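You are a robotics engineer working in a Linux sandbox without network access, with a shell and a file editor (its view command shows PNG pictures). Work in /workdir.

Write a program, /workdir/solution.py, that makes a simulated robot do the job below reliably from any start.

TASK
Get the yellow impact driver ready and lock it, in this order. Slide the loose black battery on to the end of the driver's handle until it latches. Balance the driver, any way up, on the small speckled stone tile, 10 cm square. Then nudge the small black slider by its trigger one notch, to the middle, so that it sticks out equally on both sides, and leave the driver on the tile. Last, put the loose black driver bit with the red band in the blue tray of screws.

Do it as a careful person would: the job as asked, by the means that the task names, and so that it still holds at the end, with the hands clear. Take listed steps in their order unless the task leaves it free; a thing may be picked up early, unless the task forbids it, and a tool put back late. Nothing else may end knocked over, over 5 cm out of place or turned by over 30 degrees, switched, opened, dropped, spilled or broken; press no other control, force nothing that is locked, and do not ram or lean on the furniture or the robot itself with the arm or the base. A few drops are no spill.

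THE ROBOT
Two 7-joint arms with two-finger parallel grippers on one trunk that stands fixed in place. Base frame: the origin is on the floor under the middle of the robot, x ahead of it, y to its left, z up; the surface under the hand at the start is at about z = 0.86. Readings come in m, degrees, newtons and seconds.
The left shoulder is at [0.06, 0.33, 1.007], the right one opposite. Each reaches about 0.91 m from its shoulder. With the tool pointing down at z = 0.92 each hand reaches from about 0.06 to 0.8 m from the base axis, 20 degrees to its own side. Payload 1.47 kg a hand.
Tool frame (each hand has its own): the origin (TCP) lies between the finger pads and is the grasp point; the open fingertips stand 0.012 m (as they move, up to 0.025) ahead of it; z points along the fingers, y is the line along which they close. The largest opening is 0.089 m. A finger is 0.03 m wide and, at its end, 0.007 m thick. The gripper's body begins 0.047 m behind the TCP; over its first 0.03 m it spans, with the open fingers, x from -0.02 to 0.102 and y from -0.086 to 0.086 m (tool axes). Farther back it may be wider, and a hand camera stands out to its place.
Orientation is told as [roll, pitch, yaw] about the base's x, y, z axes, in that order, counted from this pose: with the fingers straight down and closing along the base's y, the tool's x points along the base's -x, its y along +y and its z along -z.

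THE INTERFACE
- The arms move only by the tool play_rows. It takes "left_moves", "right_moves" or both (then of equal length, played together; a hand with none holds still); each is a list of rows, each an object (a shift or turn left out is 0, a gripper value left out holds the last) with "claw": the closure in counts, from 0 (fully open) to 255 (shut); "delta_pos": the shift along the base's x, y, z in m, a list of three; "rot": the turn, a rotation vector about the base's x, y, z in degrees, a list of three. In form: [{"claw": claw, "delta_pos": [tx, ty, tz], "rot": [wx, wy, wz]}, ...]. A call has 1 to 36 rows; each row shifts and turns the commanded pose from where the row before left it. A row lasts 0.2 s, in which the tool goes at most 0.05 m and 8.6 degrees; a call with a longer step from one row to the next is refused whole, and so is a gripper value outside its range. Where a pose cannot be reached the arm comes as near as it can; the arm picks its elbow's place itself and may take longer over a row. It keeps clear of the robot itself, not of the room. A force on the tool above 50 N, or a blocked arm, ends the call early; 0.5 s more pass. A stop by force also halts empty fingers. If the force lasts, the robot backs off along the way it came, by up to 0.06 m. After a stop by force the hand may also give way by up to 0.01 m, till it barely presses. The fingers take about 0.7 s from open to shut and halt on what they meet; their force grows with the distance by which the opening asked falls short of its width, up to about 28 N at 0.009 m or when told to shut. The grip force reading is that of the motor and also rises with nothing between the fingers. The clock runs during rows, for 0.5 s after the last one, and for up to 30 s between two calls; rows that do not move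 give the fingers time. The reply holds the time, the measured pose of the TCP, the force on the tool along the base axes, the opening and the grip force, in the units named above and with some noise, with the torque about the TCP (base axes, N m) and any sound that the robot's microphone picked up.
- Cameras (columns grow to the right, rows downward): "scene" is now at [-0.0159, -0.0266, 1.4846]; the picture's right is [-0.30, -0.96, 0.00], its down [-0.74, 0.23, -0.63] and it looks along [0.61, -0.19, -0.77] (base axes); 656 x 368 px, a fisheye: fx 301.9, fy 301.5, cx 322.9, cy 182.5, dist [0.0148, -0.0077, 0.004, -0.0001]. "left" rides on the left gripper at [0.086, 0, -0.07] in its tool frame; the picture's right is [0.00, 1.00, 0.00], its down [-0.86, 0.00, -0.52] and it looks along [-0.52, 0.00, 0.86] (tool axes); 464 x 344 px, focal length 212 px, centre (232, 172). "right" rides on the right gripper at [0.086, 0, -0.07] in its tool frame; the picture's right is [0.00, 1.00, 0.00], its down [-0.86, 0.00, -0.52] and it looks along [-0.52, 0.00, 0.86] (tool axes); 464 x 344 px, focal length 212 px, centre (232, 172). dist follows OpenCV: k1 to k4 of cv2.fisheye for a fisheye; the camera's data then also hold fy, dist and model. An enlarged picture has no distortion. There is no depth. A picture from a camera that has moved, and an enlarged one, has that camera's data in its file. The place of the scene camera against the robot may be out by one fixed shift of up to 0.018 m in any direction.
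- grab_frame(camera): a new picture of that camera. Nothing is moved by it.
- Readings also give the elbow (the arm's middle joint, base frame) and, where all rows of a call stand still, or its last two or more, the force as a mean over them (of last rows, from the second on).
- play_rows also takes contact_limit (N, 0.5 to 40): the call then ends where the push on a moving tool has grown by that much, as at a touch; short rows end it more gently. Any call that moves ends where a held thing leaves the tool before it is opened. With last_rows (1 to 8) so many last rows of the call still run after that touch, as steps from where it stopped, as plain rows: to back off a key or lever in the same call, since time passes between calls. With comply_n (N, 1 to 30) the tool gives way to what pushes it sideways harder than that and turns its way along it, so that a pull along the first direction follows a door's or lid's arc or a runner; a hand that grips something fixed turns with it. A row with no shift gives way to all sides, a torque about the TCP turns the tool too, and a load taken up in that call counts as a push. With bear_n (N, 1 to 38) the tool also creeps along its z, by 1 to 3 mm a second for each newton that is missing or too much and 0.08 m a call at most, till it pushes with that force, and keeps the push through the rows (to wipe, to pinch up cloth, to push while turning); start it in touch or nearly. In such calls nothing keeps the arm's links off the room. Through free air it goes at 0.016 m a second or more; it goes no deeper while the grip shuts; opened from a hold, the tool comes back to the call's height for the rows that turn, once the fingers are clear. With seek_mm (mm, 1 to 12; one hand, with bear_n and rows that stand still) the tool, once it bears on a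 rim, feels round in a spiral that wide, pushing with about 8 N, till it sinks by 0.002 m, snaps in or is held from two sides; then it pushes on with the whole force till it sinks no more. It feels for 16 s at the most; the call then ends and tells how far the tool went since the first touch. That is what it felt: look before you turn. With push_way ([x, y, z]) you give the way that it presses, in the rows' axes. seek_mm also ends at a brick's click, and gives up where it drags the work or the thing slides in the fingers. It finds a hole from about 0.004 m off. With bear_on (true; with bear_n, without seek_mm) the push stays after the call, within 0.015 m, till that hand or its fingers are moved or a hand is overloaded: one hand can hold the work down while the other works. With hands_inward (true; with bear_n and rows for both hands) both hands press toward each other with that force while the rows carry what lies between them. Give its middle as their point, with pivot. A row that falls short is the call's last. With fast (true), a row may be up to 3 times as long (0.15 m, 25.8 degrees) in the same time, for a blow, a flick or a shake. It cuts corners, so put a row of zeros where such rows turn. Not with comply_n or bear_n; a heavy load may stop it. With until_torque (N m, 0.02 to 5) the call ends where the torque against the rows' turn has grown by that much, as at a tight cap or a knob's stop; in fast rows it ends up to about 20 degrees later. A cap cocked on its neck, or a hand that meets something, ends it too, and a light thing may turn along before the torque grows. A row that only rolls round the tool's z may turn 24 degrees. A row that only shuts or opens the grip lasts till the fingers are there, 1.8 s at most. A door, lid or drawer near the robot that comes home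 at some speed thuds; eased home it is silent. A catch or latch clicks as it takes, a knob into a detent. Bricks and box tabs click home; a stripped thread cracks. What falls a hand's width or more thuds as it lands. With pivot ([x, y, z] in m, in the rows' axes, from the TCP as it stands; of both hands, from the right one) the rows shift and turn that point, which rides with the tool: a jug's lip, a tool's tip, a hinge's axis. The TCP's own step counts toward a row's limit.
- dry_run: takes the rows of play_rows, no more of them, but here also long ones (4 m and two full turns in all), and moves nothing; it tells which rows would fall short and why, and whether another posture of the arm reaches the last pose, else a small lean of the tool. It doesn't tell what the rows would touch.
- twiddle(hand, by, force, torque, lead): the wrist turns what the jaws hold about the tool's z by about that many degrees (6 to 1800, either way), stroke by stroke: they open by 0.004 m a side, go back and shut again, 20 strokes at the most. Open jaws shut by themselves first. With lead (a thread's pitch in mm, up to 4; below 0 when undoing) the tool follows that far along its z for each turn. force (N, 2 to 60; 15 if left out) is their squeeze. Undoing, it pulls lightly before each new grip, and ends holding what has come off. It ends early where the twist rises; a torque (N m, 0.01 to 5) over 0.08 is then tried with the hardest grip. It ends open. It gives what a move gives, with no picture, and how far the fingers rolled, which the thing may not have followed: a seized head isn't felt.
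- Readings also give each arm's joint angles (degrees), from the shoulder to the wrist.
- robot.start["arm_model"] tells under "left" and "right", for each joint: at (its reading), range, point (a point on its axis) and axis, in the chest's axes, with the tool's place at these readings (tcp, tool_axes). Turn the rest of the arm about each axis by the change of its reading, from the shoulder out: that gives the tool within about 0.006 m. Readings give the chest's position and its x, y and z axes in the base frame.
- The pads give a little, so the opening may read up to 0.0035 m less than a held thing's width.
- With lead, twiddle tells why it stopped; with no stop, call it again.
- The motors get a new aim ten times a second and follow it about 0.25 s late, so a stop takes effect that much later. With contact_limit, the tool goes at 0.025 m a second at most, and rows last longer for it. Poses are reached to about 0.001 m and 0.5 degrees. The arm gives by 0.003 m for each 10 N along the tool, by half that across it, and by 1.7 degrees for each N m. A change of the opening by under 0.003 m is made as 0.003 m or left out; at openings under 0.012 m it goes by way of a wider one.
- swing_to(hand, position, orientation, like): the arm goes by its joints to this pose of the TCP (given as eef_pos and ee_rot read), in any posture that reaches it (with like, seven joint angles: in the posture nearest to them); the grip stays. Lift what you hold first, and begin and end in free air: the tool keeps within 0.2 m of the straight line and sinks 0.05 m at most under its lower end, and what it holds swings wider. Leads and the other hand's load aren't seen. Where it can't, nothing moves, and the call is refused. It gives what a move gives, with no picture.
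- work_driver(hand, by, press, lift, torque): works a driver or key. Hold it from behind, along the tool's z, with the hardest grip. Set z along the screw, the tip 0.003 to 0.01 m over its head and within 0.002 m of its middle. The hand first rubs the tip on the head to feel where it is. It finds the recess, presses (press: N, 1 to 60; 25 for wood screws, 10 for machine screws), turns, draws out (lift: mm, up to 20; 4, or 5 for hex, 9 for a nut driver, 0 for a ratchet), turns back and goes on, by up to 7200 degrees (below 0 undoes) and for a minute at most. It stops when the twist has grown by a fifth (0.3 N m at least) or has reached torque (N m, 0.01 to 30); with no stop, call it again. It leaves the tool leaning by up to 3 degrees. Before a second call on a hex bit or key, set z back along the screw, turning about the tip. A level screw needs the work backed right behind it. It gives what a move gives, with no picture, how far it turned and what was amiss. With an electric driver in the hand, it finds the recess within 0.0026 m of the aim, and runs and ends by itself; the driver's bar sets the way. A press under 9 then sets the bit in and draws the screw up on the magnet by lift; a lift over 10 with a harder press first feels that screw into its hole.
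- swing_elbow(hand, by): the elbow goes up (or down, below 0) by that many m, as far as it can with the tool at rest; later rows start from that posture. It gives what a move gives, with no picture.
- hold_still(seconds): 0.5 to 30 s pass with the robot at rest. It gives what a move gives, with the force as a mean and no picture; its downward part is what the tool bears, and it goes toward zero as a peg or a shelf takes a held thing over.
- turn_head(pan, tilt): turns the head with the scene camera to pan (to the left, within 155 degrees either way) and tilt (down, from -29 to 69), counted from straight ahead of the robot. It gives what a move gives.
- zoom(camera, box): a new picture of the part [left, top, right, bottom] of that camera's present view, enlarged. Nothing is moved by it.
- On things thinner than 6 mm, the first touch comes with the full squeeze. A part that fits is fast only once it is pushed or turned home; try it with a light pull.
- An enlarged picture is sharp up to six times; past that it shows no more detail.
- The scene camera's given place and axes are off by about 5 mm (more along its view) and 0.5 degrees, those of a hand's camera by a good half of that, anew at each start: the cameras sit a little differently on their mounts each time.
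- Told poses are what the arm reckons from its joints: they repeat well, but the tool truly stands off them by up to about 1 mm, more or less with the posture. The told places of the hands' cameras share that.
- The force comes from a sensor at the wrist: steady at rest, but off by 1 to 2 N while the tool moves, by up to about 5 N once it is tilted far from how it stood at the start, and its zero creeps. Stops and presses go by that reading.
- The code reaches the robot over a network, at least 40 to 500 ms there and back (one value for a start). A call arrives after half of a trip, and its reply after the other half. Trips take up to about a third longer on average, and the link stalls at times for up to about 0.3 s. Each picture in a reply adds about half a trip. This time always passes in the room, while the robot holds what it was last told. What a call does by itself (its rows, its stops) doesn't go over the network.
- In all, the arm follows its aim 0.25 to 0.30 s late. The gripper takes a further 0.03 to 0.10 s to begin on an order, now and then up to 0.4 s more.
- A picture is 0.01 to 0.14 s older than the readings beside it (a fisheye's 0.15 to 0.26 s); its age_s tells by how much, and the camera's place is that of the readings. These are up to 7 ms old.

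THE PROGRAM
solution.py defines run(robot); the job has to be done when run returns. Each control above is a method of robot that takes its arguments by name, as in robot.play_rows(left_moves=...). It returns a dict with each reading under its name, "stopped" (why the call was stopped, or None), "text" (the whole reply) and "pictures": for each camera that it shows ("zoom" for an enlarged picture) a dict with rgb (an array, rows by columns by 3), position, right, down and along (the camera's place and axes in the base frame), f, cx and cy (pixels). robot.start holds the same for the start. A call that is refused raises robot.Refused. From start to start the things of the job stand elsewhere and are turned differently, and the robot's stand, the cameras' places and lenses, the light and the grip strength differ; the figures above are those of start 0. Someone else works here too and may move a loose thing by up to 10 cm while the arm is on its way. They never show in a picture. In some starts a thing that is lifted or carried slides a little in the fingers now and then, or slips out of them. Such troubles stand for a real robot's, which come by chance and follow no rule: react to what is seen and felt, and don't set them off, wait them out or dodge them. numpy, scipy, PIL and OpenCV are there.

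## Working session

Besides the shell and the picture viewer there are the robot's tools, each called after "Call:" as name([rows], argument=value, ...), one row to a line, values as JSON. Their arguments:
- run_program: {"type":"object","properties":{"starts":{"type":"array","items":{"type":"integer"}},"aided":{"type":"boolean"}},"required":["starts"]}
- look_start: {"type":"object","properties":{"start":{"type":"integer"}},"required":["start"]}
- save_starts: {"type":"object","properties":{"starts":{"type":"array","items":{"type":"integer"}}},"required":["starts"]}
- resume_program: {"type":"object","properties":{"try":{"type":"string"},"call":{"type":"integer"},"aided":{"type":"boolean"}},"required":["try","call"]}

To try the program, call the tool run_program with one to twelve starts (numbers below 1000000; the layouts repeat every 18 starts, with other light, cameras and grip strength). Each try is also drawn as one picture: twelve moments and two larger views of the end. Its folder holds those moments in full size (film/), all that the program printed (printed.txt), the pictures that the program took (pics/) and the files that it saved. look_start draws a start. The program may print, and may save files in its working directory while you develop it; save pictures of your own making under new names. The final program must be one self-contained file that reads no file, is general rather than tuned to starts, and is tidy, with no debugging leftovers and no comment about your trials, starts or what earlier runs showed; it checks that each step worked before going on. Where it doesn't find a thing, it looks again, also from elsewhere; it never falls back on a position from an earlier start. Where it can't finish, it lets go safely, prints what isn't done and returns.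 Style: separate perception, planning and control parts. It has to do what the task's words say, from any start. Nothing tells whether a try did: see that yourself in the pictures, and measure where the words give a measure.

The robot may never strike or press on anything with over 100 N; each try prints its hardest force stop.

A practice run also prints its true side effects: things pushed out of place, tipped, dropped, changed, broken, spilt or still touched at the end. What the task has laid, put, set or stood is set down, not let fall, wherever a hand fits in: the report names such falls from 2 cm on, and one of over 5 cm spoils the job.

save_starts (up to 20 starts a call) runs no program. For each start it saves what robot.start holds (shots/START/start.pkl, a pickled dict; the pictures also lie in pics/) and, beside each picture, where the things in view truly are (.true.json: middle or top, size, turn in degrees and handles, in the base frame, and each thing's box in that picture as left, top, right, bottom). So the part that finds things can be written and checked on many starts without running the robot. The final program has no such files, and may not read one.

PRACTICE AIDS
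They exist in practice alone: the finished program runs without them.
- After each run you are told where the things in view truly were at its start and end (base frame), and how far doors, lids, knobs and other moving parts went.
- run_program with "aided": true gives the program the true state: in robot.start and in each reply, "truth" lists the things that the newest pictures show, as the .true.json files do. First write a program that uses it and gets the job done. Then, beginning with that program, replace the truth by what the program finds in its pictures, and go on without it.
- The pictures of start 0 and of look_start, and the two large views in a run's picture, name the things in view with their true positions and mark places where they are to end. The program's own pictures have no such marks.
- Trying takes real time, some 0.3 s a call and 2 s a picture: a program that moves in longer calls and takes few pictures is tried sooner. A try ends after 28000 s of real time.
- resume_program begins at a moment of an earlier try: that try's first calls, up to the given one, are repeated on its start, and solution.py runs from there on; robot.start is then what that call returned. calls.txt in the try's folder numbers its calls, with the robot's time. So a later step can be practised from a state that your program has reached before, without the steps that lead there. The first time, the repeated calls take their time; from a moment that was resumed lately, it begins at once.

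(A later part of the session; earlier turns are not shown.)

```bash
cd /workdir; cat src/c_perception.py; cat dev/data.py; cat src/z_dev.py
```

```text
# ======================================================================================================================
# Perception
# ======================================================================================================================

# Things are found by painting their shapes into a picture and counting the pixels that have the painted colour.
COLOUR_WEIGHTS = {"nothing": 0, "black": 0.7, "yellow": 1, "red": 2, "blue": 1, "marked": 1, "stone": 1, "steel": 0.3}
COLOURS = list(COLOUR_WEIGHTS)
WEIGHTS = np.array(list(COLOUR_WEIGHTS.values()), np.float32)
TABLE_COLOUR = np.array([175.0, 140.0, 105.0])


def table_plane(z):
    """A grid of points, 2 mm apart, over the part of the table that is within reach."""
    return np.stack(np.meshgrid(np.arange(0.18, 0.76, 0.002), np.arange(-0.46, 0.46, 0.002), z), axis=-1)[:, :, 0]


def ramp(value, none, full):
    return np.clip((value - none) / (full - none), 0, 1)


def colour_shares(rgb):
    """How surely each pixel of a white-balanced picture has each colour, from 0 to 1."""
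    red, green, blue = np.moveaxis(np.log(rgb + 8), -1, 0)
    redness, yellowness, warmth, bright = red - green, green - blue, red - blue, rgb.max(-1)
    plain = ramp(np.abs(redness - yellowness), 0.3, 0.18)
    grey = plain * ramp(warmth, 0.42, 0.28) * ramp(warmth, -0.3, -0.15)
    deep_blue = ramp(warmth, 0.0, -0.2) * ramp(redness - yellowness, -0.03, 0.07)
    glared_yellow = ramp(yellowness - redness, 0.1, 0.2) * ramp(yellowness, 0.25, 0.33) * ramp(bright, 185, 215)
    dark_line = ramp(bright / (cv2.morphologyEx(bright, cv2.MORPH_CLOSE, np.ones((9, 9))) + 1), 0.75, 0.55)
    shade = np.log(bright + 8)
    speckled = ramp(cv2.blur(np.abs(shade - cv2.blur(shade, (9, 9))), (7, 7)), 0.03, 0.07)
    return {"table": plain * ramp(warmth, 0.3, 0.4) * ramp(warmth, 0.85, 0.7) * ramp(bright, 35, 50),
            "black": np.maximum.reduce([grey * ramp(bright, 150, 110), ramp(bright, 52, 32), plain * dark_line]),
            "yellow": np.maximum(ramp(yellowness, 0.45, 0.65) * ramp(redness, 0.62, 0.48) * ramp(bright, 45, 75),
                                 glared_yellow),
            "red": ramp(redness - np.maximum(yellowness, 0), 0.2, 0.4) * ramp(bright, 30, 50),
            "blue": deep_blue,
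            "marked": np.maximum(deep_blue, 0.4),
            "stone": grey * (0.65 + 0.35 * speckled),
            "steel": grey * ramp(bright, 55, 85)}


def far_to_near(parts, eye):
    """The parts in the order in which to paint them for an eye in their frame."""
    if len(parts) < 2:
        return parts
    low = np.array([piece.corners.min(0) for piece in parts])
    high = np.array([piece.corners.max(0) for piece in parts])
    cuts = [(high[ahead, axis].max() - low[~ahead, axis].min(), axis, ahead)
            for axis in range(3) for level in (low + high)[:, axis]
            for ahead in [(low + high)[:, axis] < level] if ahead.any()]
    _, axis, below = min(cuts, key=lambda cut: cut[0])
    sides = [[piece for piece, is_below in zip(parts, below) if is_below == side] for side in (True, False)]
    if eye[axis] < low[~below, axis].min():
        sides.reverse()
    return far_to_near(sides[0], eye) + far_to_near(sides[1], eye)


class View:
    """A picture without distortion, the camera that took it, and the evidence that it gives for each colour."""

    def __init__(self, picture, gain=1.0):
        self.rgb = cv2.GaussianBlur((picture["rgb"] * gain).astype(np.float32), (0, 0), 0.7)
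        self.camera = Pose(picture["position"], np.column_stack([picture[axis] for axis in ("right", "down", "along")]))
        self.focal = picture["f"]
        self.centre = np.array([picture["cx"], picture["cy"]]) - 0.5
        self.size = np.array(self.rgb.shape[1::-1])
        self.shares = colour_shares(self.rgb)
        self.evidence = WEIGHTS * np.dstack([2 * self.shares.get(colour, 0 * self.rgb[..., 0]) - 1
                                             for colour in COLOURS])
        self.open = np.ones(self.rgb.shape[:2], bool)
        self.masked_things = []

    def pixels(self, points):
        local = (np.asarray(points) - self.camera.p) @ self.camera.R
        return self.centre + self.focal * local[..., :2] / np.maximum(local[..., 2:], 0.01)

    def sample(self, layer, points):
        """A layer's values where a grid of points appears; zero outside the picture and where it is masked."""
        where = self.pixels(points).astype(np.float32)
        return cv2.remap((layer * self.open).astype(np.float32), where, None, cv2.INTER_LINEAR)

    def in_order(self, parts, pose):
        return far_to_near(parts, pose.inverse()(self.camera.p))

    def paint(self, parts, pose, border=0):
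        """The colours' numbers in the window that the parts cover, and that window."""
        corners = self.pixels(pose(np.vstack([piece.corners for piece in parts])))
        low = np.clip(corners.min(0) - 1 - border, 0, self.size - 1).astype(int)
        high = np.clip(corners.max(0) + 2 + border, low + 1, self.size).astype(int)
        labels, first = np.zeros((high - low)[::-1], np.uint8), 0
        for piece in parts:
            points = corners[first:first + len(piece.corners)] - low
            # OpenCV also fills the pixels that an outline merely crosses, so the outline is drawn in a little.
            points -= np.clip(points - points.mean(0), -0.4, 0.4)
            outline = cv2.convexHull(np.round(16 * points).astype(np.int32))
            cv2.fillConvexPoly(labels, outline, COLOURS.index(piece.colour), shift=4)
            first += len(piece.corners)
        return labels, np.s_[low[1]:high[1], low[0]:high[0]]

    def mask(self, parts, pose, border=3):
        """Leaves out what these parts hide."""
        ahead = [piece for piece in parts if ((pose(piece.corners) - self.camera.p) @ self.camera.R[:, 2]).min() > 0.01]
        if ahead:
            labels, window = self.paint(ahead, pose, border)
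            hidden = cv2.dilate(labels, np.ones((2 * border + 1,) * 2, np.uint8)) > 0
            self.open[window][hidden] = False
            self.evidence[window][hidden] = 0

    def mask_tall(self, shape, pose):
        if shape.name in ("driver", "battery"):
            self.mask(shape.parts, pose, border=1)
            self.masked_things.append((shape, pose))

    def score(self, parts, pose):
        labels, window = self.paint(parts, pose)
        return float(np.take_along_axis(self.evidence[window], labels[..., None], 2).sum())

    def match(self, shape, pose):
        """How well the shape fits, up to 1: inside by its colours, and around it by the lack of the chief one."""
        parts = self.in_order(shape.parts, pose)
        border = int(0.012 * self.focal / np.linalg.norm(pose.p - self.camera.p)) + 2
        labels, window = self.paint(parts, pose, border)
        weights = WEIGHTS[labels] * self.open[window]
        if weights.sum() < 25:
            return -1.0
        inside = self.score(parts, pose) / weights.sum()
        around = (cv2.dilate(labels, np.ones((2 * border + 1,) * 2, np.uint8)) > 0) & (labels == 0) & self.open[window]
        chief = COLOURS[np.bincount(labels.ravel(), weights.ravel()).argmax()]
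        fit = inside - (self.shares[chief][window][around].mean() if around.any() else 0)
        return fit - max(0.0, 1 - 2.5 * self.share_in_sight(parts, pose))

    def share_in_sight(self, parts, pose):
        points = np.vstack([np.vstack([piece.corners, piece.corners.mean(0)]) for piece in parts])
        return self.sample(self.open, pose(points)[None]).mean()


def white_balance(picture):
    """The gains that give the table its usual colour in this camera's pictures."""
    view = View(picture)
    table = table_plane(TABLE_Z)[80:-80:4, 35:210:4]
    rgb = np.dstack([view.sample(view.rgb[..., channel], table) for channel in range(3)])
    hue, saturation, value = cv2.cvtColor(rgb / 255, cv2.COLOR_RGB2HSV).reshape(-1, 3).T
    wooden = (hue > 8) & (hue < 45) & (saturation > 0.15) & (saturation < 0.65) & (value > 0.25)
    return TABLE_COLOUR / np.median(rgb.reshape(-1, 3)[wooden], axis=0) if wooden.sum() > 50 else np.ones(3)


# The ways in which a pose may vary, as steps in its own frame: a shift and a rotation vector.
ALONG, ACROSS, HEIGHT = 0.008 * np.eye(6)[:3]
PITCH, YAW = np.array([0, 0, 0, 0, 3, 0]), np.array([0, 0, 0, 0, 0, 5])
ROLL_ABOUT_FOOT = np.array([0, FOOT_TOP_Z * np.radians(3), 0, 3, 0, 0])
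ON_TABLE = (ALONG, ACROSS, YAW)
GOOD_MATCH, FAIR_MATCH = 0.5, 0.3
# Seen from the battery, a centred slider's end lies this far on the way from the handle's edge to the head's.
CENTRED_SHARE = 0.618


def total_score(views, parts, pose):
    """A function that rates poses near the given one."""
    ordered = [view.in_order(parts, pose) for view in views]
    return lambda trial: sum(view.score(order, trial) for view, order in zip(views, ordered))


def polish(views, parts, pose, freedom=ON_TABLE, rounds=(1.0, 0.4)):
    """The pose near the given one that fits the views best."""
    def varied(amounts):
        step = amounts @ np.array(freedom)
        return pose * Pose(step[:3], Rotation.from_rotvec(step[3:], degrees=True).as_matrix())

    score, amounts = total_score(views, parts, pose), np.zeros(len(freedom))
    for size in rounds:
        simplex = amounts + size * (np.vstack([0 * amounts, np.eye(len(freedom))]) - 0.25)
        amounts = minimize(lambda trial: -score(varied(trial)), amounts, method="Nelder-Mead",
                           options={"initial_simplex": simplex, "xatol": 0.08 * size, "fatol": np.inf}).x
    return varied(amounts)


def sightings(view, shape, z, count=6):
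    """Points at the height z over which the view shows a patch like the shape's sign."""
    colour, height, radius = shape.sign
    plane = table_plane(z + height)
    plan = view.sample(view.shares[colour], plane)
    patch = cv2.GaussianBlur(plan, (0, 0), radius / 0.004) - 0.5 * cv2.GaussianBlur(plan, (0, 0), radius / 0.0013)
    points = []
    while len(points) < count and patch.max() > 0.15:
        peak = plane[np.unravel_index(patch.argmax(), patch.shape)]
        patch[np.linalg.norm(plane - peak, axis=2) < max(1.5 * radius, 0.015)] = 0
        points.append(peak - height * UP)
    return points


def search(view, shape, z):
    """The poses that the shape may have anywhere on the table, each after how well it matches."""
    def score(pose):
        return view.score(view.in_order(shape.parts, pose), pose)

    found = []
    for point in sightings(view, shape, z):
        rough = max((upright(*point, yaw) for yaw in range(0, 360, 15)), key=score)
        starts = [rough * upright(0, 0, 0, yaw) for yaw in (0, 90, 180, 270)]
        pose = max((polish([view], shape.parts, start, rounds=(1.0,)) for start in starts), key=score)
        found.append((view.match(shape, pose), pose))
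    return found


def refine(views, shape, guess, freedom=ON_TABLE):
    """The shape's best pose within a few centimetres of the guess, after how well it matches."""
    starts = [guess.moved((x, y, 0)) for x, y in product((0, -0.012, 0.012), repeat=2)]
    starts += [Pose(point, guess.R) for view in views for point in sightings(view, shape, guess.p[2])
               if np.linalg.norm(point - guess.p) < 0.04]
    pose = polish(views, shape.parts, max(starts, key=total_score(views, shape.parts, guess)), freedom)
    return max(view.match(shape, pose) for view in views), pose


def hand_parts(opening):
    corners = np.vstack([0.62 * np.array(list(product((-1, 1), repeat=3))), np.eye(3), -np.eye(3)])
    return [Part("black", ball[:3] + (ball[3] + 0.003) * corners) for ball in hand_balls(opening)]


def yellow_edge(view, driver, x, z, start, end):
    """The y at which the picture turns yellow, on a line across the driver; not a number if it does not."""
    across = np.linspace(start, end, 250)
    points = driver([[(x + dx, y, z) for y in across] for dx in (-0.001, 0, 0.001)])
    yellow = view.sample(view.rgb @ (0.5, 0.5, -1), points).mean(0)
    darkest = yellow[:yellow.argmax() + 1].argmin()
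    if yellow.max() - yellow[darkest] < 30:
        return np.nan
    return across[darkest + np.argmax(yellow[darkest:] > (yellow[darkest] + yellow.max()) / 2)]


def slider_end(view, driver, side):
    return yellow_edge(view, driver, 0.002, 0.061, side * 0.0185, side * 0.031)


def slider_excess(view, driver, side):
    """How much further that end sticks out than when centred, judged between the edges of handle and head."""
    handle = yellow_edge(view, driver, 0.0, 0.085, side * 0.012, side * 0.021)
    head = yellow_edge(view, driver, -0.03, 0.035, side * 0.034, side * 0.027)
    return 0.015 * ((slider_end(view, driver, side) - handle) / (head - handle) - CENTRED_SHARE)


class Eyes:
    """Takes the pictures and tells where the things are."""

    def __init__(self, robot, readings):
        self.robot, self.readings = robot, readings
        self.gains, self.overview = {}, {}
        self.mounts = {side: hand_pose(robot.start, side).inverse() * View(robot.start["pictures"][side]).camera
                       for side in ("left", "right")}

    def picture(self, camera, box=None):
        if box is None:
            return self.robot.grab_frame(camera=camera)["pictures"][camera]
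        return self.robot.zoom(camera=camera, box=[int(edge) for edge in box])["pictures"]["zoom"]

    def view(self, camera, box=None, others=(), hands=("left", "right")):
        """A new view, without what the hands and the tall ones of the other things hide."""
        picture = self.picture(camera, box)
        if camera not in self.gains:
            self.gains[camera] = white_balance(picture)
        view = View(picture, self.gains[camera])
        for side in hands:
            view.mask(hand_parts(self.readings[f"{side}_width"]), hand_pose(self.readings, side), border=1)
        for shape, pose in others:
            view.mask_tall(shape, pose)
        return view

    def box_around(self, camera, point, radius):
        """The part of a camera's picture that shows a ball about the point."""
        lens = self.robot.start["pictures"][camera]
        if camera == "scene":
            place = self.overview[camera].camera
        else:
            place = hand_pose(self.readings, camera) * self.mounts[camera]
        x, y, z = place.inverse()(point)
        off_axis = np.hypot(x, y) + 1e-9
        spread = np.arctan2(off_axis, z) if camera == "scene" else off_axis / z
        middle = (lens["cx"], lens["cy"]) + lens["f"] * spread * np.array([x, y]) / off_axis
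        size = np.array(lens["rgb"].shape[1::-1])
        half = np.minimum(lens["f"] * radius / z * size / size[1], size / 2)
        middle = np.clip(middle, half, size - half)
        return np.r_[middle - half, middle + half]

    def look_around(self, pan=0, others=()):
        """Takes the views in which things are then searched for."""
        self.robot.turn_head(pan=pan, tilt=54)
        height, width = self.robot.start["pictures"]["scene"]["rgb"].shape[:2]
        square = ((width - height) / 2, 0, (width + height) / 2, height)
        self.overview = {camera: self.view(camera, box, others)
                         for camera, box in (("scene", square), ("left", None), ("right", None))}

    def find(self, shape, z=TABLE_Z, last=None, near=None):
        """The shape's pose, or None. A doubtful match gets a closer look; the hand cameras tell the place best."""
        # The blur at its edges costs a thin thing much of its match.
        needed = FAIR_MATCH + 0.05 if shape is BIT else GOOD_MATCH
        for camera, view in self.overview.items():
            candidates = search(view, shape, z) + ([refine([view], shape, last.at_height(z))] if last else [])
            candidates = [(match, pose) for match, pose in candidates if near is None or apart(pose, near) < 0.045]
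            for match, pose in sorted(candidates, key=lambda item: -item[0])[:3]:
                if 0.1 < match < GOOD_MATCH:
                    box = self.box_around(camera, pose((0, 0, shape.sign[1] / 2)), 0.13)
                    match, pose = refine([self.view(camera, box, view.masked_things)], shape, pose)
                if match >= needed:
                    match, better = refine([self.overview["left"], self.overview["right"]], shape, pose)
                    found = better if match > FAIR_MATCH and apart(better, pose) < 0.035 else pose
                    for other_camera, other in self.overview.items():
                        other.mask_tall(shape, pose if other_camera == camera else found)
                    return found
        return None

    def look(self, camera, shape, guess, others=(), freedom=ON_TABLE):
        """The shape's pose near the guess, or None."""
        match, pose = refine([self.view(camera, others=others, hands=(camera,))], shape, guess, freedom)
        return pose if match > FAIR_MATCH else None

    def look_in_hand(self, camera, shape, guess):
        """The pose of a thing that may have slid or swung between the fingers, or None."""
        view = self.view(camera)
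        pose = polish([view], shape.parts, guess, (ALONG, HEIGHT, PITCH))
        return pose if view.match(shape, pose) > 0.1 else None

    def look_at_foot(self, driver):
        """The driver's pose, or None. The battery in the left hand shows how far the camera is off to the side."""
        view = self.view("left", hands=("left",))
        held = hand_pose(self.readings, "left") * BATTERY_GRIP.inverse()
        battery = polish([view], BATTERY.parts, held, (ALONG, ACROSS, HEIGHT), rounds=(0.5, 0.2))
        view.camera = view.camera.moved((held.p - battery.p) @ held.R[:, 1] * held.R[:, 1])
        view.mask(BATTERY.parts, battery, border=5)
        pose = polish([view], DRIVER.parts, driver, (ALONG, ACROSS, YAW, ROLL_ABOUT_FOOT))
        return pose if view.match(DRIVER, pose) > FAIR_MATCH else None

    def slider_view(self, driver):
        """A close view of the slider from the hand on the battery, and the driver's pose in it."""
        view = self.view("left", self.box_around("left", driver(SLIDER_MIDDLE), 0.045))
        return view, polish([view], DRIVER.parts, driver, (ALONG, ACROSS, HEIGHT, YAW), rounds=(0.5, 0.2))

    def slider_side(self, driver):
        """The side on which the slider sticks out more: 1 for the driver's left, -1 for its right."""
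        view, driver = self.slider_view(driver)
        return max((-1, 1), key=lambda side: np.nan_to_num(abs(slider_end(view, driver, side)), nan=1.0))

    def slider_offset(self, driver, sides=(-1, 1)):
        """How far the slider stands to the driver's left of the middle, by the shorter of those ends, or None."""
        view, driver = self.slider_view(driver)
        ends = [(slider_excess(view, driver, side), side) for side in sides]
        excess, side = min((end for end in ends if np.isfinite(end[0])), default=(None, 0))
        return None if excess is None else side * excess

    def bare_table(self):
        """A test for points on the table: whether nothing lies there."""
        view = self.overview["right"]
        bare = cv2.erode(cv2.medianBlur(view.shares["table"], 3), np.ones((7, 7))) > 0.15
        return lambda points: view.sample(bare, points[None] + 0.01 * UP)[0]

    def free_floor(self, tray):
        """A test for points on the tray's floor, in its frame: whether no screw lies there."""
        view = self.overview["scene"]
        seen = refine([view], TRAY, tray)[1]
        return lambda points: view.sample(view.shares["blue"], seen(points)[None])[0]


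import pickle,glob,json,time,sys
exec(''.join(open('/workdir/src/'+f).read() for f in ['a_geometry.py','c_perception.py','d_planning.py']))
from PIL import Image
NAMES={'driver':'yellow impact driver','battery':'yellow impact driver battery','tile':'black countertop sample','tray':'screw tray','bit':'driver bit','slider':'yellow impact driver direction slider'}
SH={'driver':DRIVER,'battery':BATTERY,'tile':TILE,'tray':TRAY,'bit':BIT}
def true_pose(name,t):
    c=np.array(t['centre']); z=t['foot_top_z'][0]
    if name=='bit': z=c[2]-0.0035
    if name=='driver': z=c[2]-0.088
    if name=='battery': z=c[2]-0.023
    P=upright(c[0],c[1],z,t['yaw'])
    if name=='driver': P=P*Pose((-0.0295,0,0))
    return P
def dumps(pat,runs='*'):
    for f in sorted(glob.glob(f'/workdir/runs/{runs}/d*_{pat}.pkl')): yield f.split('runs/')[1][:-4],pickle.load(open(f,'rb'))
def shot(s):
    st=pickle.load(open(f'/workdir/shots/{s}/start.pkl','rb')); T={}
    for c in ['scene','right','left']:
        for t in json.load(open(f'/workdir/shots/{s}/pics/000_{c}.true.json'))['things']:
            for k,v in NAMES.items():
                if t['name']==v: T[k]=t
    return st,T
def sheet(ims,cols,path='/workdir/dev/t.png',scale=1):
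    h=max(i.shape[0] for i in ims); w=max(i.shape[1] for i in ims); rows=-(-len(ims)//cols)
    W=np.zeros((rows*h,cols*w,3),np.uint8)
    for k,i in enumerate(ims):
        i=np.clip(i,0,255).astype(np.uint8); i=np.dstack([i]*3) if i.ndim==2 else i
        W[k//cols*h:k//cols*h+i.shape[0],k%cols*w:k%cols*w+i.shape[1]]=i
    if scale!=1: W=cv2.resize(W,None,fx=scale,fy=scale,interpolation=cv2.INTER_AREA)
    Image.fromarray(W).save(path)
def outline(rgb,lab,col=(0,255,0)):
    e=(lab!=np.roll(lab,1,0))|(lab!=np.roll(lab,1,1)); o=np.clip(rgb,0,255).astype(np.uint8).copy(); o[e]=col; return o
def full(v,parts,P):
    lab,w=v.paint(v.in_order(parts,P),P); L=np.zeros(v.rgb.shape[:2],np.uint8); L[w]=lab; return L
SYM={'tile':90,'tray':180,'bit':180}
def err(name,P,T):
    d=T.inverse()(P.p)*1000; s=SYM.get(name,360); return np.r_[d[:2],(P.yaw-T.yaw+s/2)%s-s/2]
_G={}
def gain(n,c):
    r=n.split('/')[0]
    if r not in _G:
        d=pickle.load(open(f'/workdir/runs/{r}/d001_survey.pkl','rb')); _G[r]={k:white_balance(d[k]) for k in('scene','left','right')}
    return _G[r][c]
PAL={'table':(200,160,120),'black':(0,0,0),'yellow':(255,220,0),'red':(255,0,0),'blue':(0,60,255),'stone':(170,170,170)}
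def classes(v):
    o=np.zeros(v.rgb.shape,np.float32)+(0,140,0)
    for k in ['table','stone','blue','black','yellow','red']:
        s=v.shares[k][...,None]; o=o*(1-s)+s*np.array(PAL[k])
    o[~v.open]=o[~v.open]*0.5+(127,0,127)
    return o
def mview(n,d,c,key=None):
    v=View(d[key or c],gain(n,c))
    if 'readings' in d:
        for s in('left','right'): v.mask(hand_parts(d['readings'][s+'_width']),hand_pose(d['readings'],s),1)
    return v
def pics(run,pat='*'):
    for f in sorted(glob.glob(f'/workdir/runs/{run}/p*_{pat}.pkl')): yield f.split('runs/')[1][:-4],pickle.load(open(f,'rb'))
def pview(d,hands=('left','right')):
    v=View(d['p'],d['gain'] if d['gain'] is not None else white_balance(d['p']))
    for s in hands: v.mask(hand_parts(d['readings'][s+'_width']),hand_pose(d['readings'],s),1)
    return v

# ---- DEV
import traceback,time,pickle
LOG=open('log.txt','w'); TRUTH={}; NP=[0]
NAMES={'driver':'yellow impact driver','battery':'yellow impact driver battery','tile':'black countertop sample','tray':'screw tray','bit':'driver bit','slider':'yellow impact driver direction slider'}
def log(*a): LOG.write(' '.join(str(x) for x in a).replace(', ',',')+'\n'); LOG.flush()
def true_pose(name):
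    t=TRUTH[name]; c=np.array(t['centre']); P=upright(c[0],c[1],t['foot_top_z'][0],t['yaw'])
    return P*Pose((-0.0295,0,0)) if name=='driver' else P
_note=Hand.note
def note(self,r):
    _note(self,r); P=self.pose
    ex=[l for l in r['text'].split('\n') if l.startswith('heard')]; fr=sys._getframe(1).f_code.co_name; fr='force' if fr=='rest' else fr
    if fr=='force' and not ex and not VERBOSE[0]: return r
    log('%6.1f %s %s p%s F%s M%s w%.4f'%(r['time_s'],self.side[0],fr[0],P.p.round(4).tolist(),(self.read('mean force') if fr=='force' else self.read('contact_force')).tolist(),self.read('moment').tolist(),self.opening),ex or '',(r['stopped'] or '')[:130].replace('the force on the tool changed by as much as was asked','TOUCH')[:(45 if 'as was asked' in (r['stopped'] or '') else 130)])
    return r
import sys
VERBOSE=[0]
Hand.note=note
def picture(self,camera,box=None):
    r=self.robot.grab_frame(camera=camera) if box is None else self.robot.zoom(camera=camera,box=[int(e) for e in box])
    for t in r.get('truth',[]):
        for k,v in NAMES.items():
            if t['name']==v: TRUTH[k]=t
    p=r['pictures'][camera if box is None else 'zoom']; NP[0]+=1
    who=sys._getframe(2).f_code.co_name
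    pickle.dump(dict(p=p,camera=camera,gain=self.gains.get(camera),truth=dict(TRUTH),readings={k:v for k,v in self.readings.items() if k.startswith(('left_','right_'))}),open('p%03d_%s_%s.pkl'%(NP[0],who.strip('<>'),camera),'wb'))
    return p
Eyes.picture=picture
def _show(x):
    if isinstance(x,Pose): return '%s/%.1f'%(x.p.round(4).tolist(),x.yaw)+(' tilt%s'%np.degrees(x.R[2,:2]).round(1).tolist() if x.R[2,2]<0.99999 else '')
    if isinstance(x,(float,np.floating)): return '%.4f'%x
    return str(getattr(x,'name',getattr(x,'side',x if isinstance(x,(int,str,bool,type(None))) else '')))
def _wrap(cls,name,after):
    f=getattr(cls,name)
    def g(self,*a,**k):
        if not after: log('==',name,*[_show(x) for x in a if not isinstance(x,Pose)])
        t=time.process_time(); r=f(self,*a,**k)
        if after: log('  see#%d'%NP[0],name,*[_show(x) for x in a if not isinstance(x,(Pose,float))],'->',_show(r),MATCH[-1:] if name!='slider_offset' else TRUTH.get('slider',{}).get('now',''))
        if name in('slide_battery','renew_grip'): print('  ',name,a,r)
        return r
    setattr(cls,name,g)
MATCH=[]; _match=View.match
def match(self,*a):
    m=_match(self,*a); MATCH.append(round(float(m),2)); return m
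View.match=match
for _n in 'survey approach take lift set_down put_back let_go move_driver hold_handle fetch_battery renew_grip slide_battery balance_driver steady_driver nudge_slider stow_bit'.split(): _wrap(Job,_n,0)
for _n in 'find look look_in_hand look_at_foot slider_offset slider_side'.split(): _wrap(Eyes,_n,1)
def trouble(self,e):
    log('!!',e); log(' '.join(l.split(', in ')[-1] for l in traceback.format_exc().split('\n') if l.startswith('  File')))
    self.n_trouble=getattr(self,'n_trouble',0)+1
    if self.n_trouble>=MAXT: raise SystemExit
Job.trouble=trouble
MAXT=6
def run(robot):
    try: Job(robot).run()
    except SystemExit: print('gave up')
```

```bash
cd /workdir; cat src/a_geometry.py; cat src/e_control.py
```

```text
"""Fit the impact driver's battery, stand the driver on the tile, lock it, and put the loose bit away.

The file has five parts: geometry and shapes, perception, planning, control, and the job itself.
Lengths are in metres, angles in degrees and forces in newtons.
"""
from collections import namedtuple
from contextlib import suppress
from itertools import islice, product

import cv2
import numpy as np
from scipy.optimize import minimize
from scipy.spatial.transform import Rotation

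# ======================================================================================================================
# Geometry and shapes
# ======================================================================================================================

TABLE_Z = 0.86
UP = np.array([0.0, 0.0, 1.0])
TOOL_AT_ZERO = np.diag([-1.0, 1.0, -1.0])


class Setback(Exception):
    """A step did not turn out as it should."""


def wrap(angle):
    return (angle + 180.0) % 360.0 - 180.0


def bearing(vector):
    return float(np.degrees(np.arctan2(vector[1], vector[0])))


def turn(axis, angle):
    """The matrix that turns by an angle about the x, y or z axis."""
    c, s = np.cos(np.radians(angle)), np.sin(np.radians(angle))
    return np.array({"x": [[1, 0, 0], [0, c, -s], [0, s, c]],
                     "y": [[c, 0, s], [0, 1, 0], [-s, 0, c]],
                     "z": [[c, -s, 0], [s, c, 0], [0, 0, 1]]}[axis], float)


def rotation_vector(matrix):
    return Rotation.from_matrix(matrix).as_rotvec(degrees=True)


class Pose:
    """A place and three axes. Called with points in its own frame, it gives them in the outer frame."""

    def __init__(self, p=(0, 0, 0), R=np.eye(3)):
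        self.p = np.array(p, float)
        self.R = np.array(R, float)

    def __call__(self, points):
        return self.p + np.asarray(points, float) @ self.R.T

    def __mul__(self, other):
        return Pose(self(other.p), self.R @ other.R)

    def inverse(self):
        return Pose(-self.p @ self.R, self.R.T)

    def moved(self, shift):
        return Pose(self.p + shift, self.R)

    def raised(self, height):
        return self.moved(height * UP)

    def at_height(self, z):
        return self.raised(z - self.p[2])

    def backed(self, distance):
        """Drawn back along its own z."""
        return self.moved(-distance * self.R[:, 2])

    @property
    def yaw(self):
        return bearing(self.R[:, 0])


def upright(x, y, z, yaw):
    return Pose((x, y, z), turn("z", yaw))


def tool_pose(point, heading, lean):
    """A hand that points down with its camera toward the heading, then leans its wrist that way."""
    return Pose(point, turn("z", heading) @ turn("y", lean) @ turn("x", 180))


def apart(a, b):
    return float(np.linalg.norm(a.p[:2] - b.p[:2]))


# A thing is a list of convex parts, each of one colour. Its frame lies at its underside, with x toward its front.
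# Its sign is the colour, height and radius of a patch that shows over its middle.
Part = namedtuple("Part", "colour corners")
Shape = namedtuple("Shape", "name sign parts")


def oblong(back, front, half_width, z, y=0.0):
    return [(x, y + side * half_width, z) for x in (back, front) for side in (-1, 1)]


def rounded(back, front, half_width, z, corner):
    return oblong(back + corner, front - corner, half_width, z) + oblong(back, front, half_width - corner, z)


def disc(x, radius, z, y=0.0):
    angles = np.linspace(0, 2 * np.pi, 16, endpoint=False)
    return [(x, y + radius * np.cos(a), z + radius * np.sin(a)) for a in angles]


def part(colour, *sections):
    return Part(colour, np.array([corner for section in sections for corner in section], float))


def block(colour, back, front, half_width, bottom, top, y=0.0):
    return part(colour, oblong(back, front, half_width, bottom, y), oblong(back, front, half_width, top, y))


def placed(parts, pose):
    return [Part(colour, pose(corners)) for colour, corners in parts]


# The driver stands on its head. Its frame lies under the middle of the seated battery, with x toward the nose.
HEAD_AXIS_Z = 0.031
FOOT_TOP_Z = 0.176
SLIDER_MIDDLE = np.array([0.001, 0.0, 0.058])
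SLIDER_HALF_LENGTH = 0.024
BATTERY_SEAT = Pose((0, 0, FOOT_TOP_Z))
BATTERY_WIDTH, BATTERY_WEIGHT, DRIVER_WEIGHT = 0.074, 4.0, 10.0
FOOT_WIDTH, HANDLE_DEPTH, BIT_THICKNESS = 0.059, 0.047, 0.0065
TILE_HEIGHT = 0.02
TILE_TOP_Z = TABLE_Z + TILE_HEIGHT
TRAY_FLOOR_Z = 0.004


def head_piece(colour, *rings):
    return part(colour, *(disc(x, radius, HEAD_AXIS_Z) for x, radius in rings))


def slider_ends(offset):
    """The slider's two ends, on the driver's right and left, when it stands that far to the left of the middle."""
    x, _, z = SLIDER_MIDDLE
    return [part("black", *([(x + dx, y, z + dz) for dx, dz in product((-half, half), (-0.003, 0.003))]
                            for y, half in ((side * 0.018, 0.0065), (end - side * 0.002, 0.0065), (end, 0.005))))
            for side in (-1, 1) for end in [offset + side * SLIDER_HALF_LENGTH]]


DRIVER = Shape("driver", ("yellow", FOOT_TOP_Z, 0.03), [
    head_piece("black", (-0.066, 0.020), (-0.062, 0.027), (-0.049, 0.0305)),
    head_piece("yellow", (-0.049, 0.0305), (0.011, 0.0305)),
    head_piece("black", (0.011, 0.0305), (0.027, 0.0305)),
    head_piece("yellow", (0.027, 0.0305), (0.042, 0.026)),
    head_piece("steel", (0.042, 0.025), (0.064, 0.012)),
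    head_piece("black", (0.064, 0.0095), (0.083, 0.0095)),
    head_piece("steel", (0.083, 0.003), (0.124, 0.002)),
    part("black", oblong(-0.025, 0.014, 0.008, 0.058), oblong(-0.017, 0.006, 0.016, 0.058),
         oblong(-0.036, 0.004, 0.008, 0.148), oblong(-0.026, -0.004, 0.016, 0.148), oblong(-0.03, 0.014, 0.008, 0.1)),
    *(part("yellow", oblong(-0.015, 0.004, 0.0005, 0.058, y), oblong(-0.024, -0.004, 0.0005, 0.148, y))
      for y in (-0.017, 0.017)),
    block("black", 0.013, 0.029, 0.008, 0.066, 0.093),
    *slider_ends(0.0),
    part("yellow", oblong(-0.040, 0.010, 0.022, 0.147), oblong(-0.049, 0.041, 0.028, 0.159),
         oblong(-0.053, 0.0475, 0.0285, 0.1705), oblong(-0.035, 0.033, 0.0285, FOOT_TOP_Z)),
    block("steel", -0.043, -0.021, 0.0005, 0.149, 0.171, y=-0.031),
])
BATTERY = Shape("battery", ("black", 0.04, 0.04), [
    part("black", *(rounded(-0.052, 0.052, 0.034, z, 0.003) for z in (0.0, 0.016))),
    part("black", *(rounded(inset - 0.056, 0.056 - inset, 0.037 - inset, z, 0.0055)
                    for inset, z in ((0.001, 0.016), (0.0, 0.041), (0.003, 0.046)))),
    block("yellow", -0.057, -0.056, 0.031, 0.022, 0.029),
    *(block("yellow", -0.05, 0.008, 0.0002, 0.022, 0.029, y) for y in (-0.0372, 0.0372)),
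    part("red", disc(0.052, 0.0085, 0.01), disc(0.0575, 0.0085, 0.01)),
])
FITTED = Shape("driver", ("black", FOOT_TOP_Z + 0.04, 0.04), DRIVER.parts + placed(BATTERY.parts, BATTERY_SEAT))
TILE = Shape("tile", ("stone", TILE_HEIGHT, 0.05), [block("stone", -0.05, 0.05, 0.05, 0.0, TILE_HEIGHT)])
BIT = Shape("bit", ("red", 0.004, 0.005), [block("black", -0.04, -0.007, 0.003, 0.0, BIT_THICKNESS),
                    block("red", -0.007, 0.007, 0.0035, 0.0, BIT_THICKNESS),
                    block("black", 0.007, 0.04, 0.003, 0.0, BIT_THICKNESS)])
TRAY = Shape("tray", ("blue", 0.02, 0.065), [block("blue", -0.09, 0.09, 0.065, 0.0, TRAY_FLOOR_Z),
                      *(block("blue", x - 0.002, x + 0.002, 0.065, 0.0, 0.035) for x in (-0.088, 0.088)),
                      *(block("blue", -0.09, 0.09, 0.002, 0.0, 0.035, y) for y in (-0.063, 0.063)),
                      *(block("marked", -0.048, 0.048, 0.0, 0.003, 0.032, y) for y in (-0.0655, 0.0655))])

FULL_OPENING = 0.089
FINGER_HALF_WIDTH = 0.015


def finger_reach(opening):
    """How far the fingertips stand ahead of the TCP."""
    return 0.025 - 0.013 * (opening / FULL_OPENING) ** 3


def hand_balls(opening, load=()):
    """Balls (x, y, z, radius) in the tool's frame that cover the hand and the parts that it carries."""
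    tip, half = finger_reach(opening), opening / 2
    balls = [(x, side * (half + 0.005), tip - back, 0.006)
             for side in (-1, 1) for x in (-0.01, 0, 0.01) for back in (0.006, 0.016, 0.027, 0.04)]
    balls += [(0, side * y, tip - back, 0.013)
              for side in (-1, 1) for y, back in ((half + 0.014, 0.05), (0.55 * half + 0.049, 0.075))]
    balls += [(0, side * y, z, radius) for side in (-1, 0, 1)
              for y, z, radius in ((0.03, -0.07, 0.028), (0.024, -0.1, 0.033), (0.018, -0.135, 0.038))]
    balls += [(0, 0, z, 0.045) for z in (-0.17, -0.21, -0.25)]
    balls += [(0.092, 0, -0.08, 0.02), (0.062, 0, -0.107, 0.012), (-0.04, 0, -0.1, 0.025)]
    balls += [(*corner, 0) for piece in load for corner in piece.corners]
    return np.array(balls)


def carried(balls, pose):
    return np.column_stack([pose(balls[:, :3]), balls[:, 3]])


def hand_pose(readings, side):
    turned = Rotation.from_euler("xyz", readings[f"{side}_ee_rot"], degrees=True).as_matrix()
    return Pose(readings[f"{side}_eef_pos"], turned @ TOOL_AT_ZERO)


# ======================================================================================================================
# Control
# ======================================================================================================================

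MOST_ROWS = 36


def claw_for(opening):
    return int(np.clip(round(255 * (1 - opening / FULL_OPENING)), 0, 255))


class Hand:
    """Moves one arm and keeps its latest readings."""

    def __init__(self, robot, side, readings):
        self.robot, self.side, self.readings = robot, side, readings
        self.arm = Arm(robot.start, side)
        self.load = []
        self.way_back = []
        self.empty_force = np.zeros(3)
        self.heard_snap = False

    def note(self, reply):
        self.readings.update(reply)
        self.heard_snap |= "snap" in reply["text"] or "click" in reply["text"]
        return reply

    def read(self, name):
        return np.array(self.readings[f"{self.side}_{name}"], float)

    @property
    def pose(self):
        return hand_pose(self.readings, self.side)

    @property
    def opening(self):
        return float(self.read("width"))

    @property
    def holds(self):
        return self.read("grasp_force") > 5 and self.opening > 0.002

    def rest(self, seconds):
        self.note(self.robot.hold_still(seconds=seconds))

    def force(self):
        """The force on the tool at rest, beyond what it read when it was last tared."""
        self.rest(0.5)
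        return self.read("mean force") - self.empty_force

    def tare(self):
        self.empty_force = self.empty_force + self.force()

    def play(self, rows, touch=None):
        """Plays rows. With touch they end at that force, and the reply tells whether they did."""
        options = {} if touch is None else {"contact_limit": touch}
        for first in range(0, len(rows), MOST_ROWS):
            reply = self.note(self.robot.play_rows(**{f"{self.side}_moves": rows[first:first + MOST_ROWS]}, **options))
            if reply["stopped"]:
                if touch is None or "as much as was asked" not in reply["stopped"]:
                    raise Setback(f"the {self.side} hand was {reply['stopped']}")
                break
        return reply

    def rows_through(self, poses):
        return [{"delta_pos": (b.p - a.p).tolist(), "rot": rotation_vector(b.R @ a.R.T).tolist()}
                for a, b in zip([self.pose] + poses, poses)]

    def follow(self, path, goal, touch=None):
        gentle = bool(self.load)
        poses = path.poses(0.03, 8, ease=True) if gentle else path.poses(0.04, 8)
        if self.play(self.rows_through(poses), touch)["stopped"]:
            raise Setback(f"the {self.side} hand met something on its way")
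        if 0.003 < np.linalg.norm(self.pose.p - goal.p) < 0.02:
            self.play(self.rows_through([goal]), touch or 8)
        if np.linalg.norm(self.pose.p - goal.p) > 0.006:
            raise Setback(f"the {self.side} hand fell short")

    def move(self, goal, touch=None):
        """Goes straight to the goal."""
        path = Path(self.pose, goal)
        if path.lengths.sum() > 0.001 or np.hypot(path.swivel, np.linalg.norm(path.tilt)) > 0.7:
            self.follow(path, goal, touch)

    def travel(self, goal, room):
        """Goes to the goal by a way that is in reach and clear of the room."""
        balls = hand_balls(self.opening, self.load)
        for path in routes(self.arm, self.read("joint angles"), self.pose, goal, balls, room):
            rows = self.rows_through(path.poses(0.08, 25))
            if len(rows) <= MOST_ROWS:
                if "would fall short" not in self.robot.dry_run(**{f"{self.side}_moves": rows})["text"]:
                    return self.follow(path, goal)
        raise Setback(f"the {self.side} hand has no free way")

    def take_posture(self, joints):
        """Brings the arm into that posture and the hand back to where it is, if the arm finds a way."""
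        if np.abs(self.read("joint angles") - joints).max() > 15:
            with suppress(self.robot.Refused):
                self.note(self.robot.swing_to(hand=self.side, position=self.read("eef_pos").tolist(),
                                              orientation=self.read("ee_rot").tolist(), like=list(joints)))

    def shift(self, vector, step=0.01, touch=None):
        """Shifts the commanded pose, so that a press across the way is kept."""
        count = int(np.ceil(np.linalg.norm(vector) / step - 1e-6)) or 1
        return self.play([{"delta_pos": (np.asarray(vector) / count).tolist()}] * count, touch)

    def roll(self, angle):
        self.play([{"rot": (angle * self.pose.R[:, 2]).tolist()}])

    def lower_to_touch(self, depth, force=3.0):
        """Goes down slowly, by depth at most; tells whether it touched."""
        return bool(self.shift(-depth * UP, step=0.0015, touch=force)["stopped"])

    def set_opening(self, opening):
        self.play([{"claw": claw_for(opening)}])

    def grip(self, width, slack=0.005):
        """Shuts the fingers and checks that they hold something of that width."""
        before = self.opening
        self.set_opening(0)
        if abs(self.opening - width) > slack:
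            self.set_opening(before)
            raise Setback(f"the {self.side} hand did not get its grip")

    def bear(self, push):
        """Moves up or down until the tool bears that upward force."""
        for _ in range(10):
            excess = self.force()[2] - push
            if abs(excess) < 1.2:
                return
            self.shift(np.clip(0.00038 * excess, -0.004, 0.004) * UP, step=0.002)

    def unload(self):
        """Lets what lies under the held thing take its weight, without pressing on it."""
        self.bear(0)

    def release(self, opening=FULL_OPENING):
        """Opens a little first, so that the thing settles between the fingers."""
        self.load = []
        self.set_opening(min(opening, self.opening + 0.007))
        if opening > self.opening + 0.004:
            self.set_opening(opening)
```

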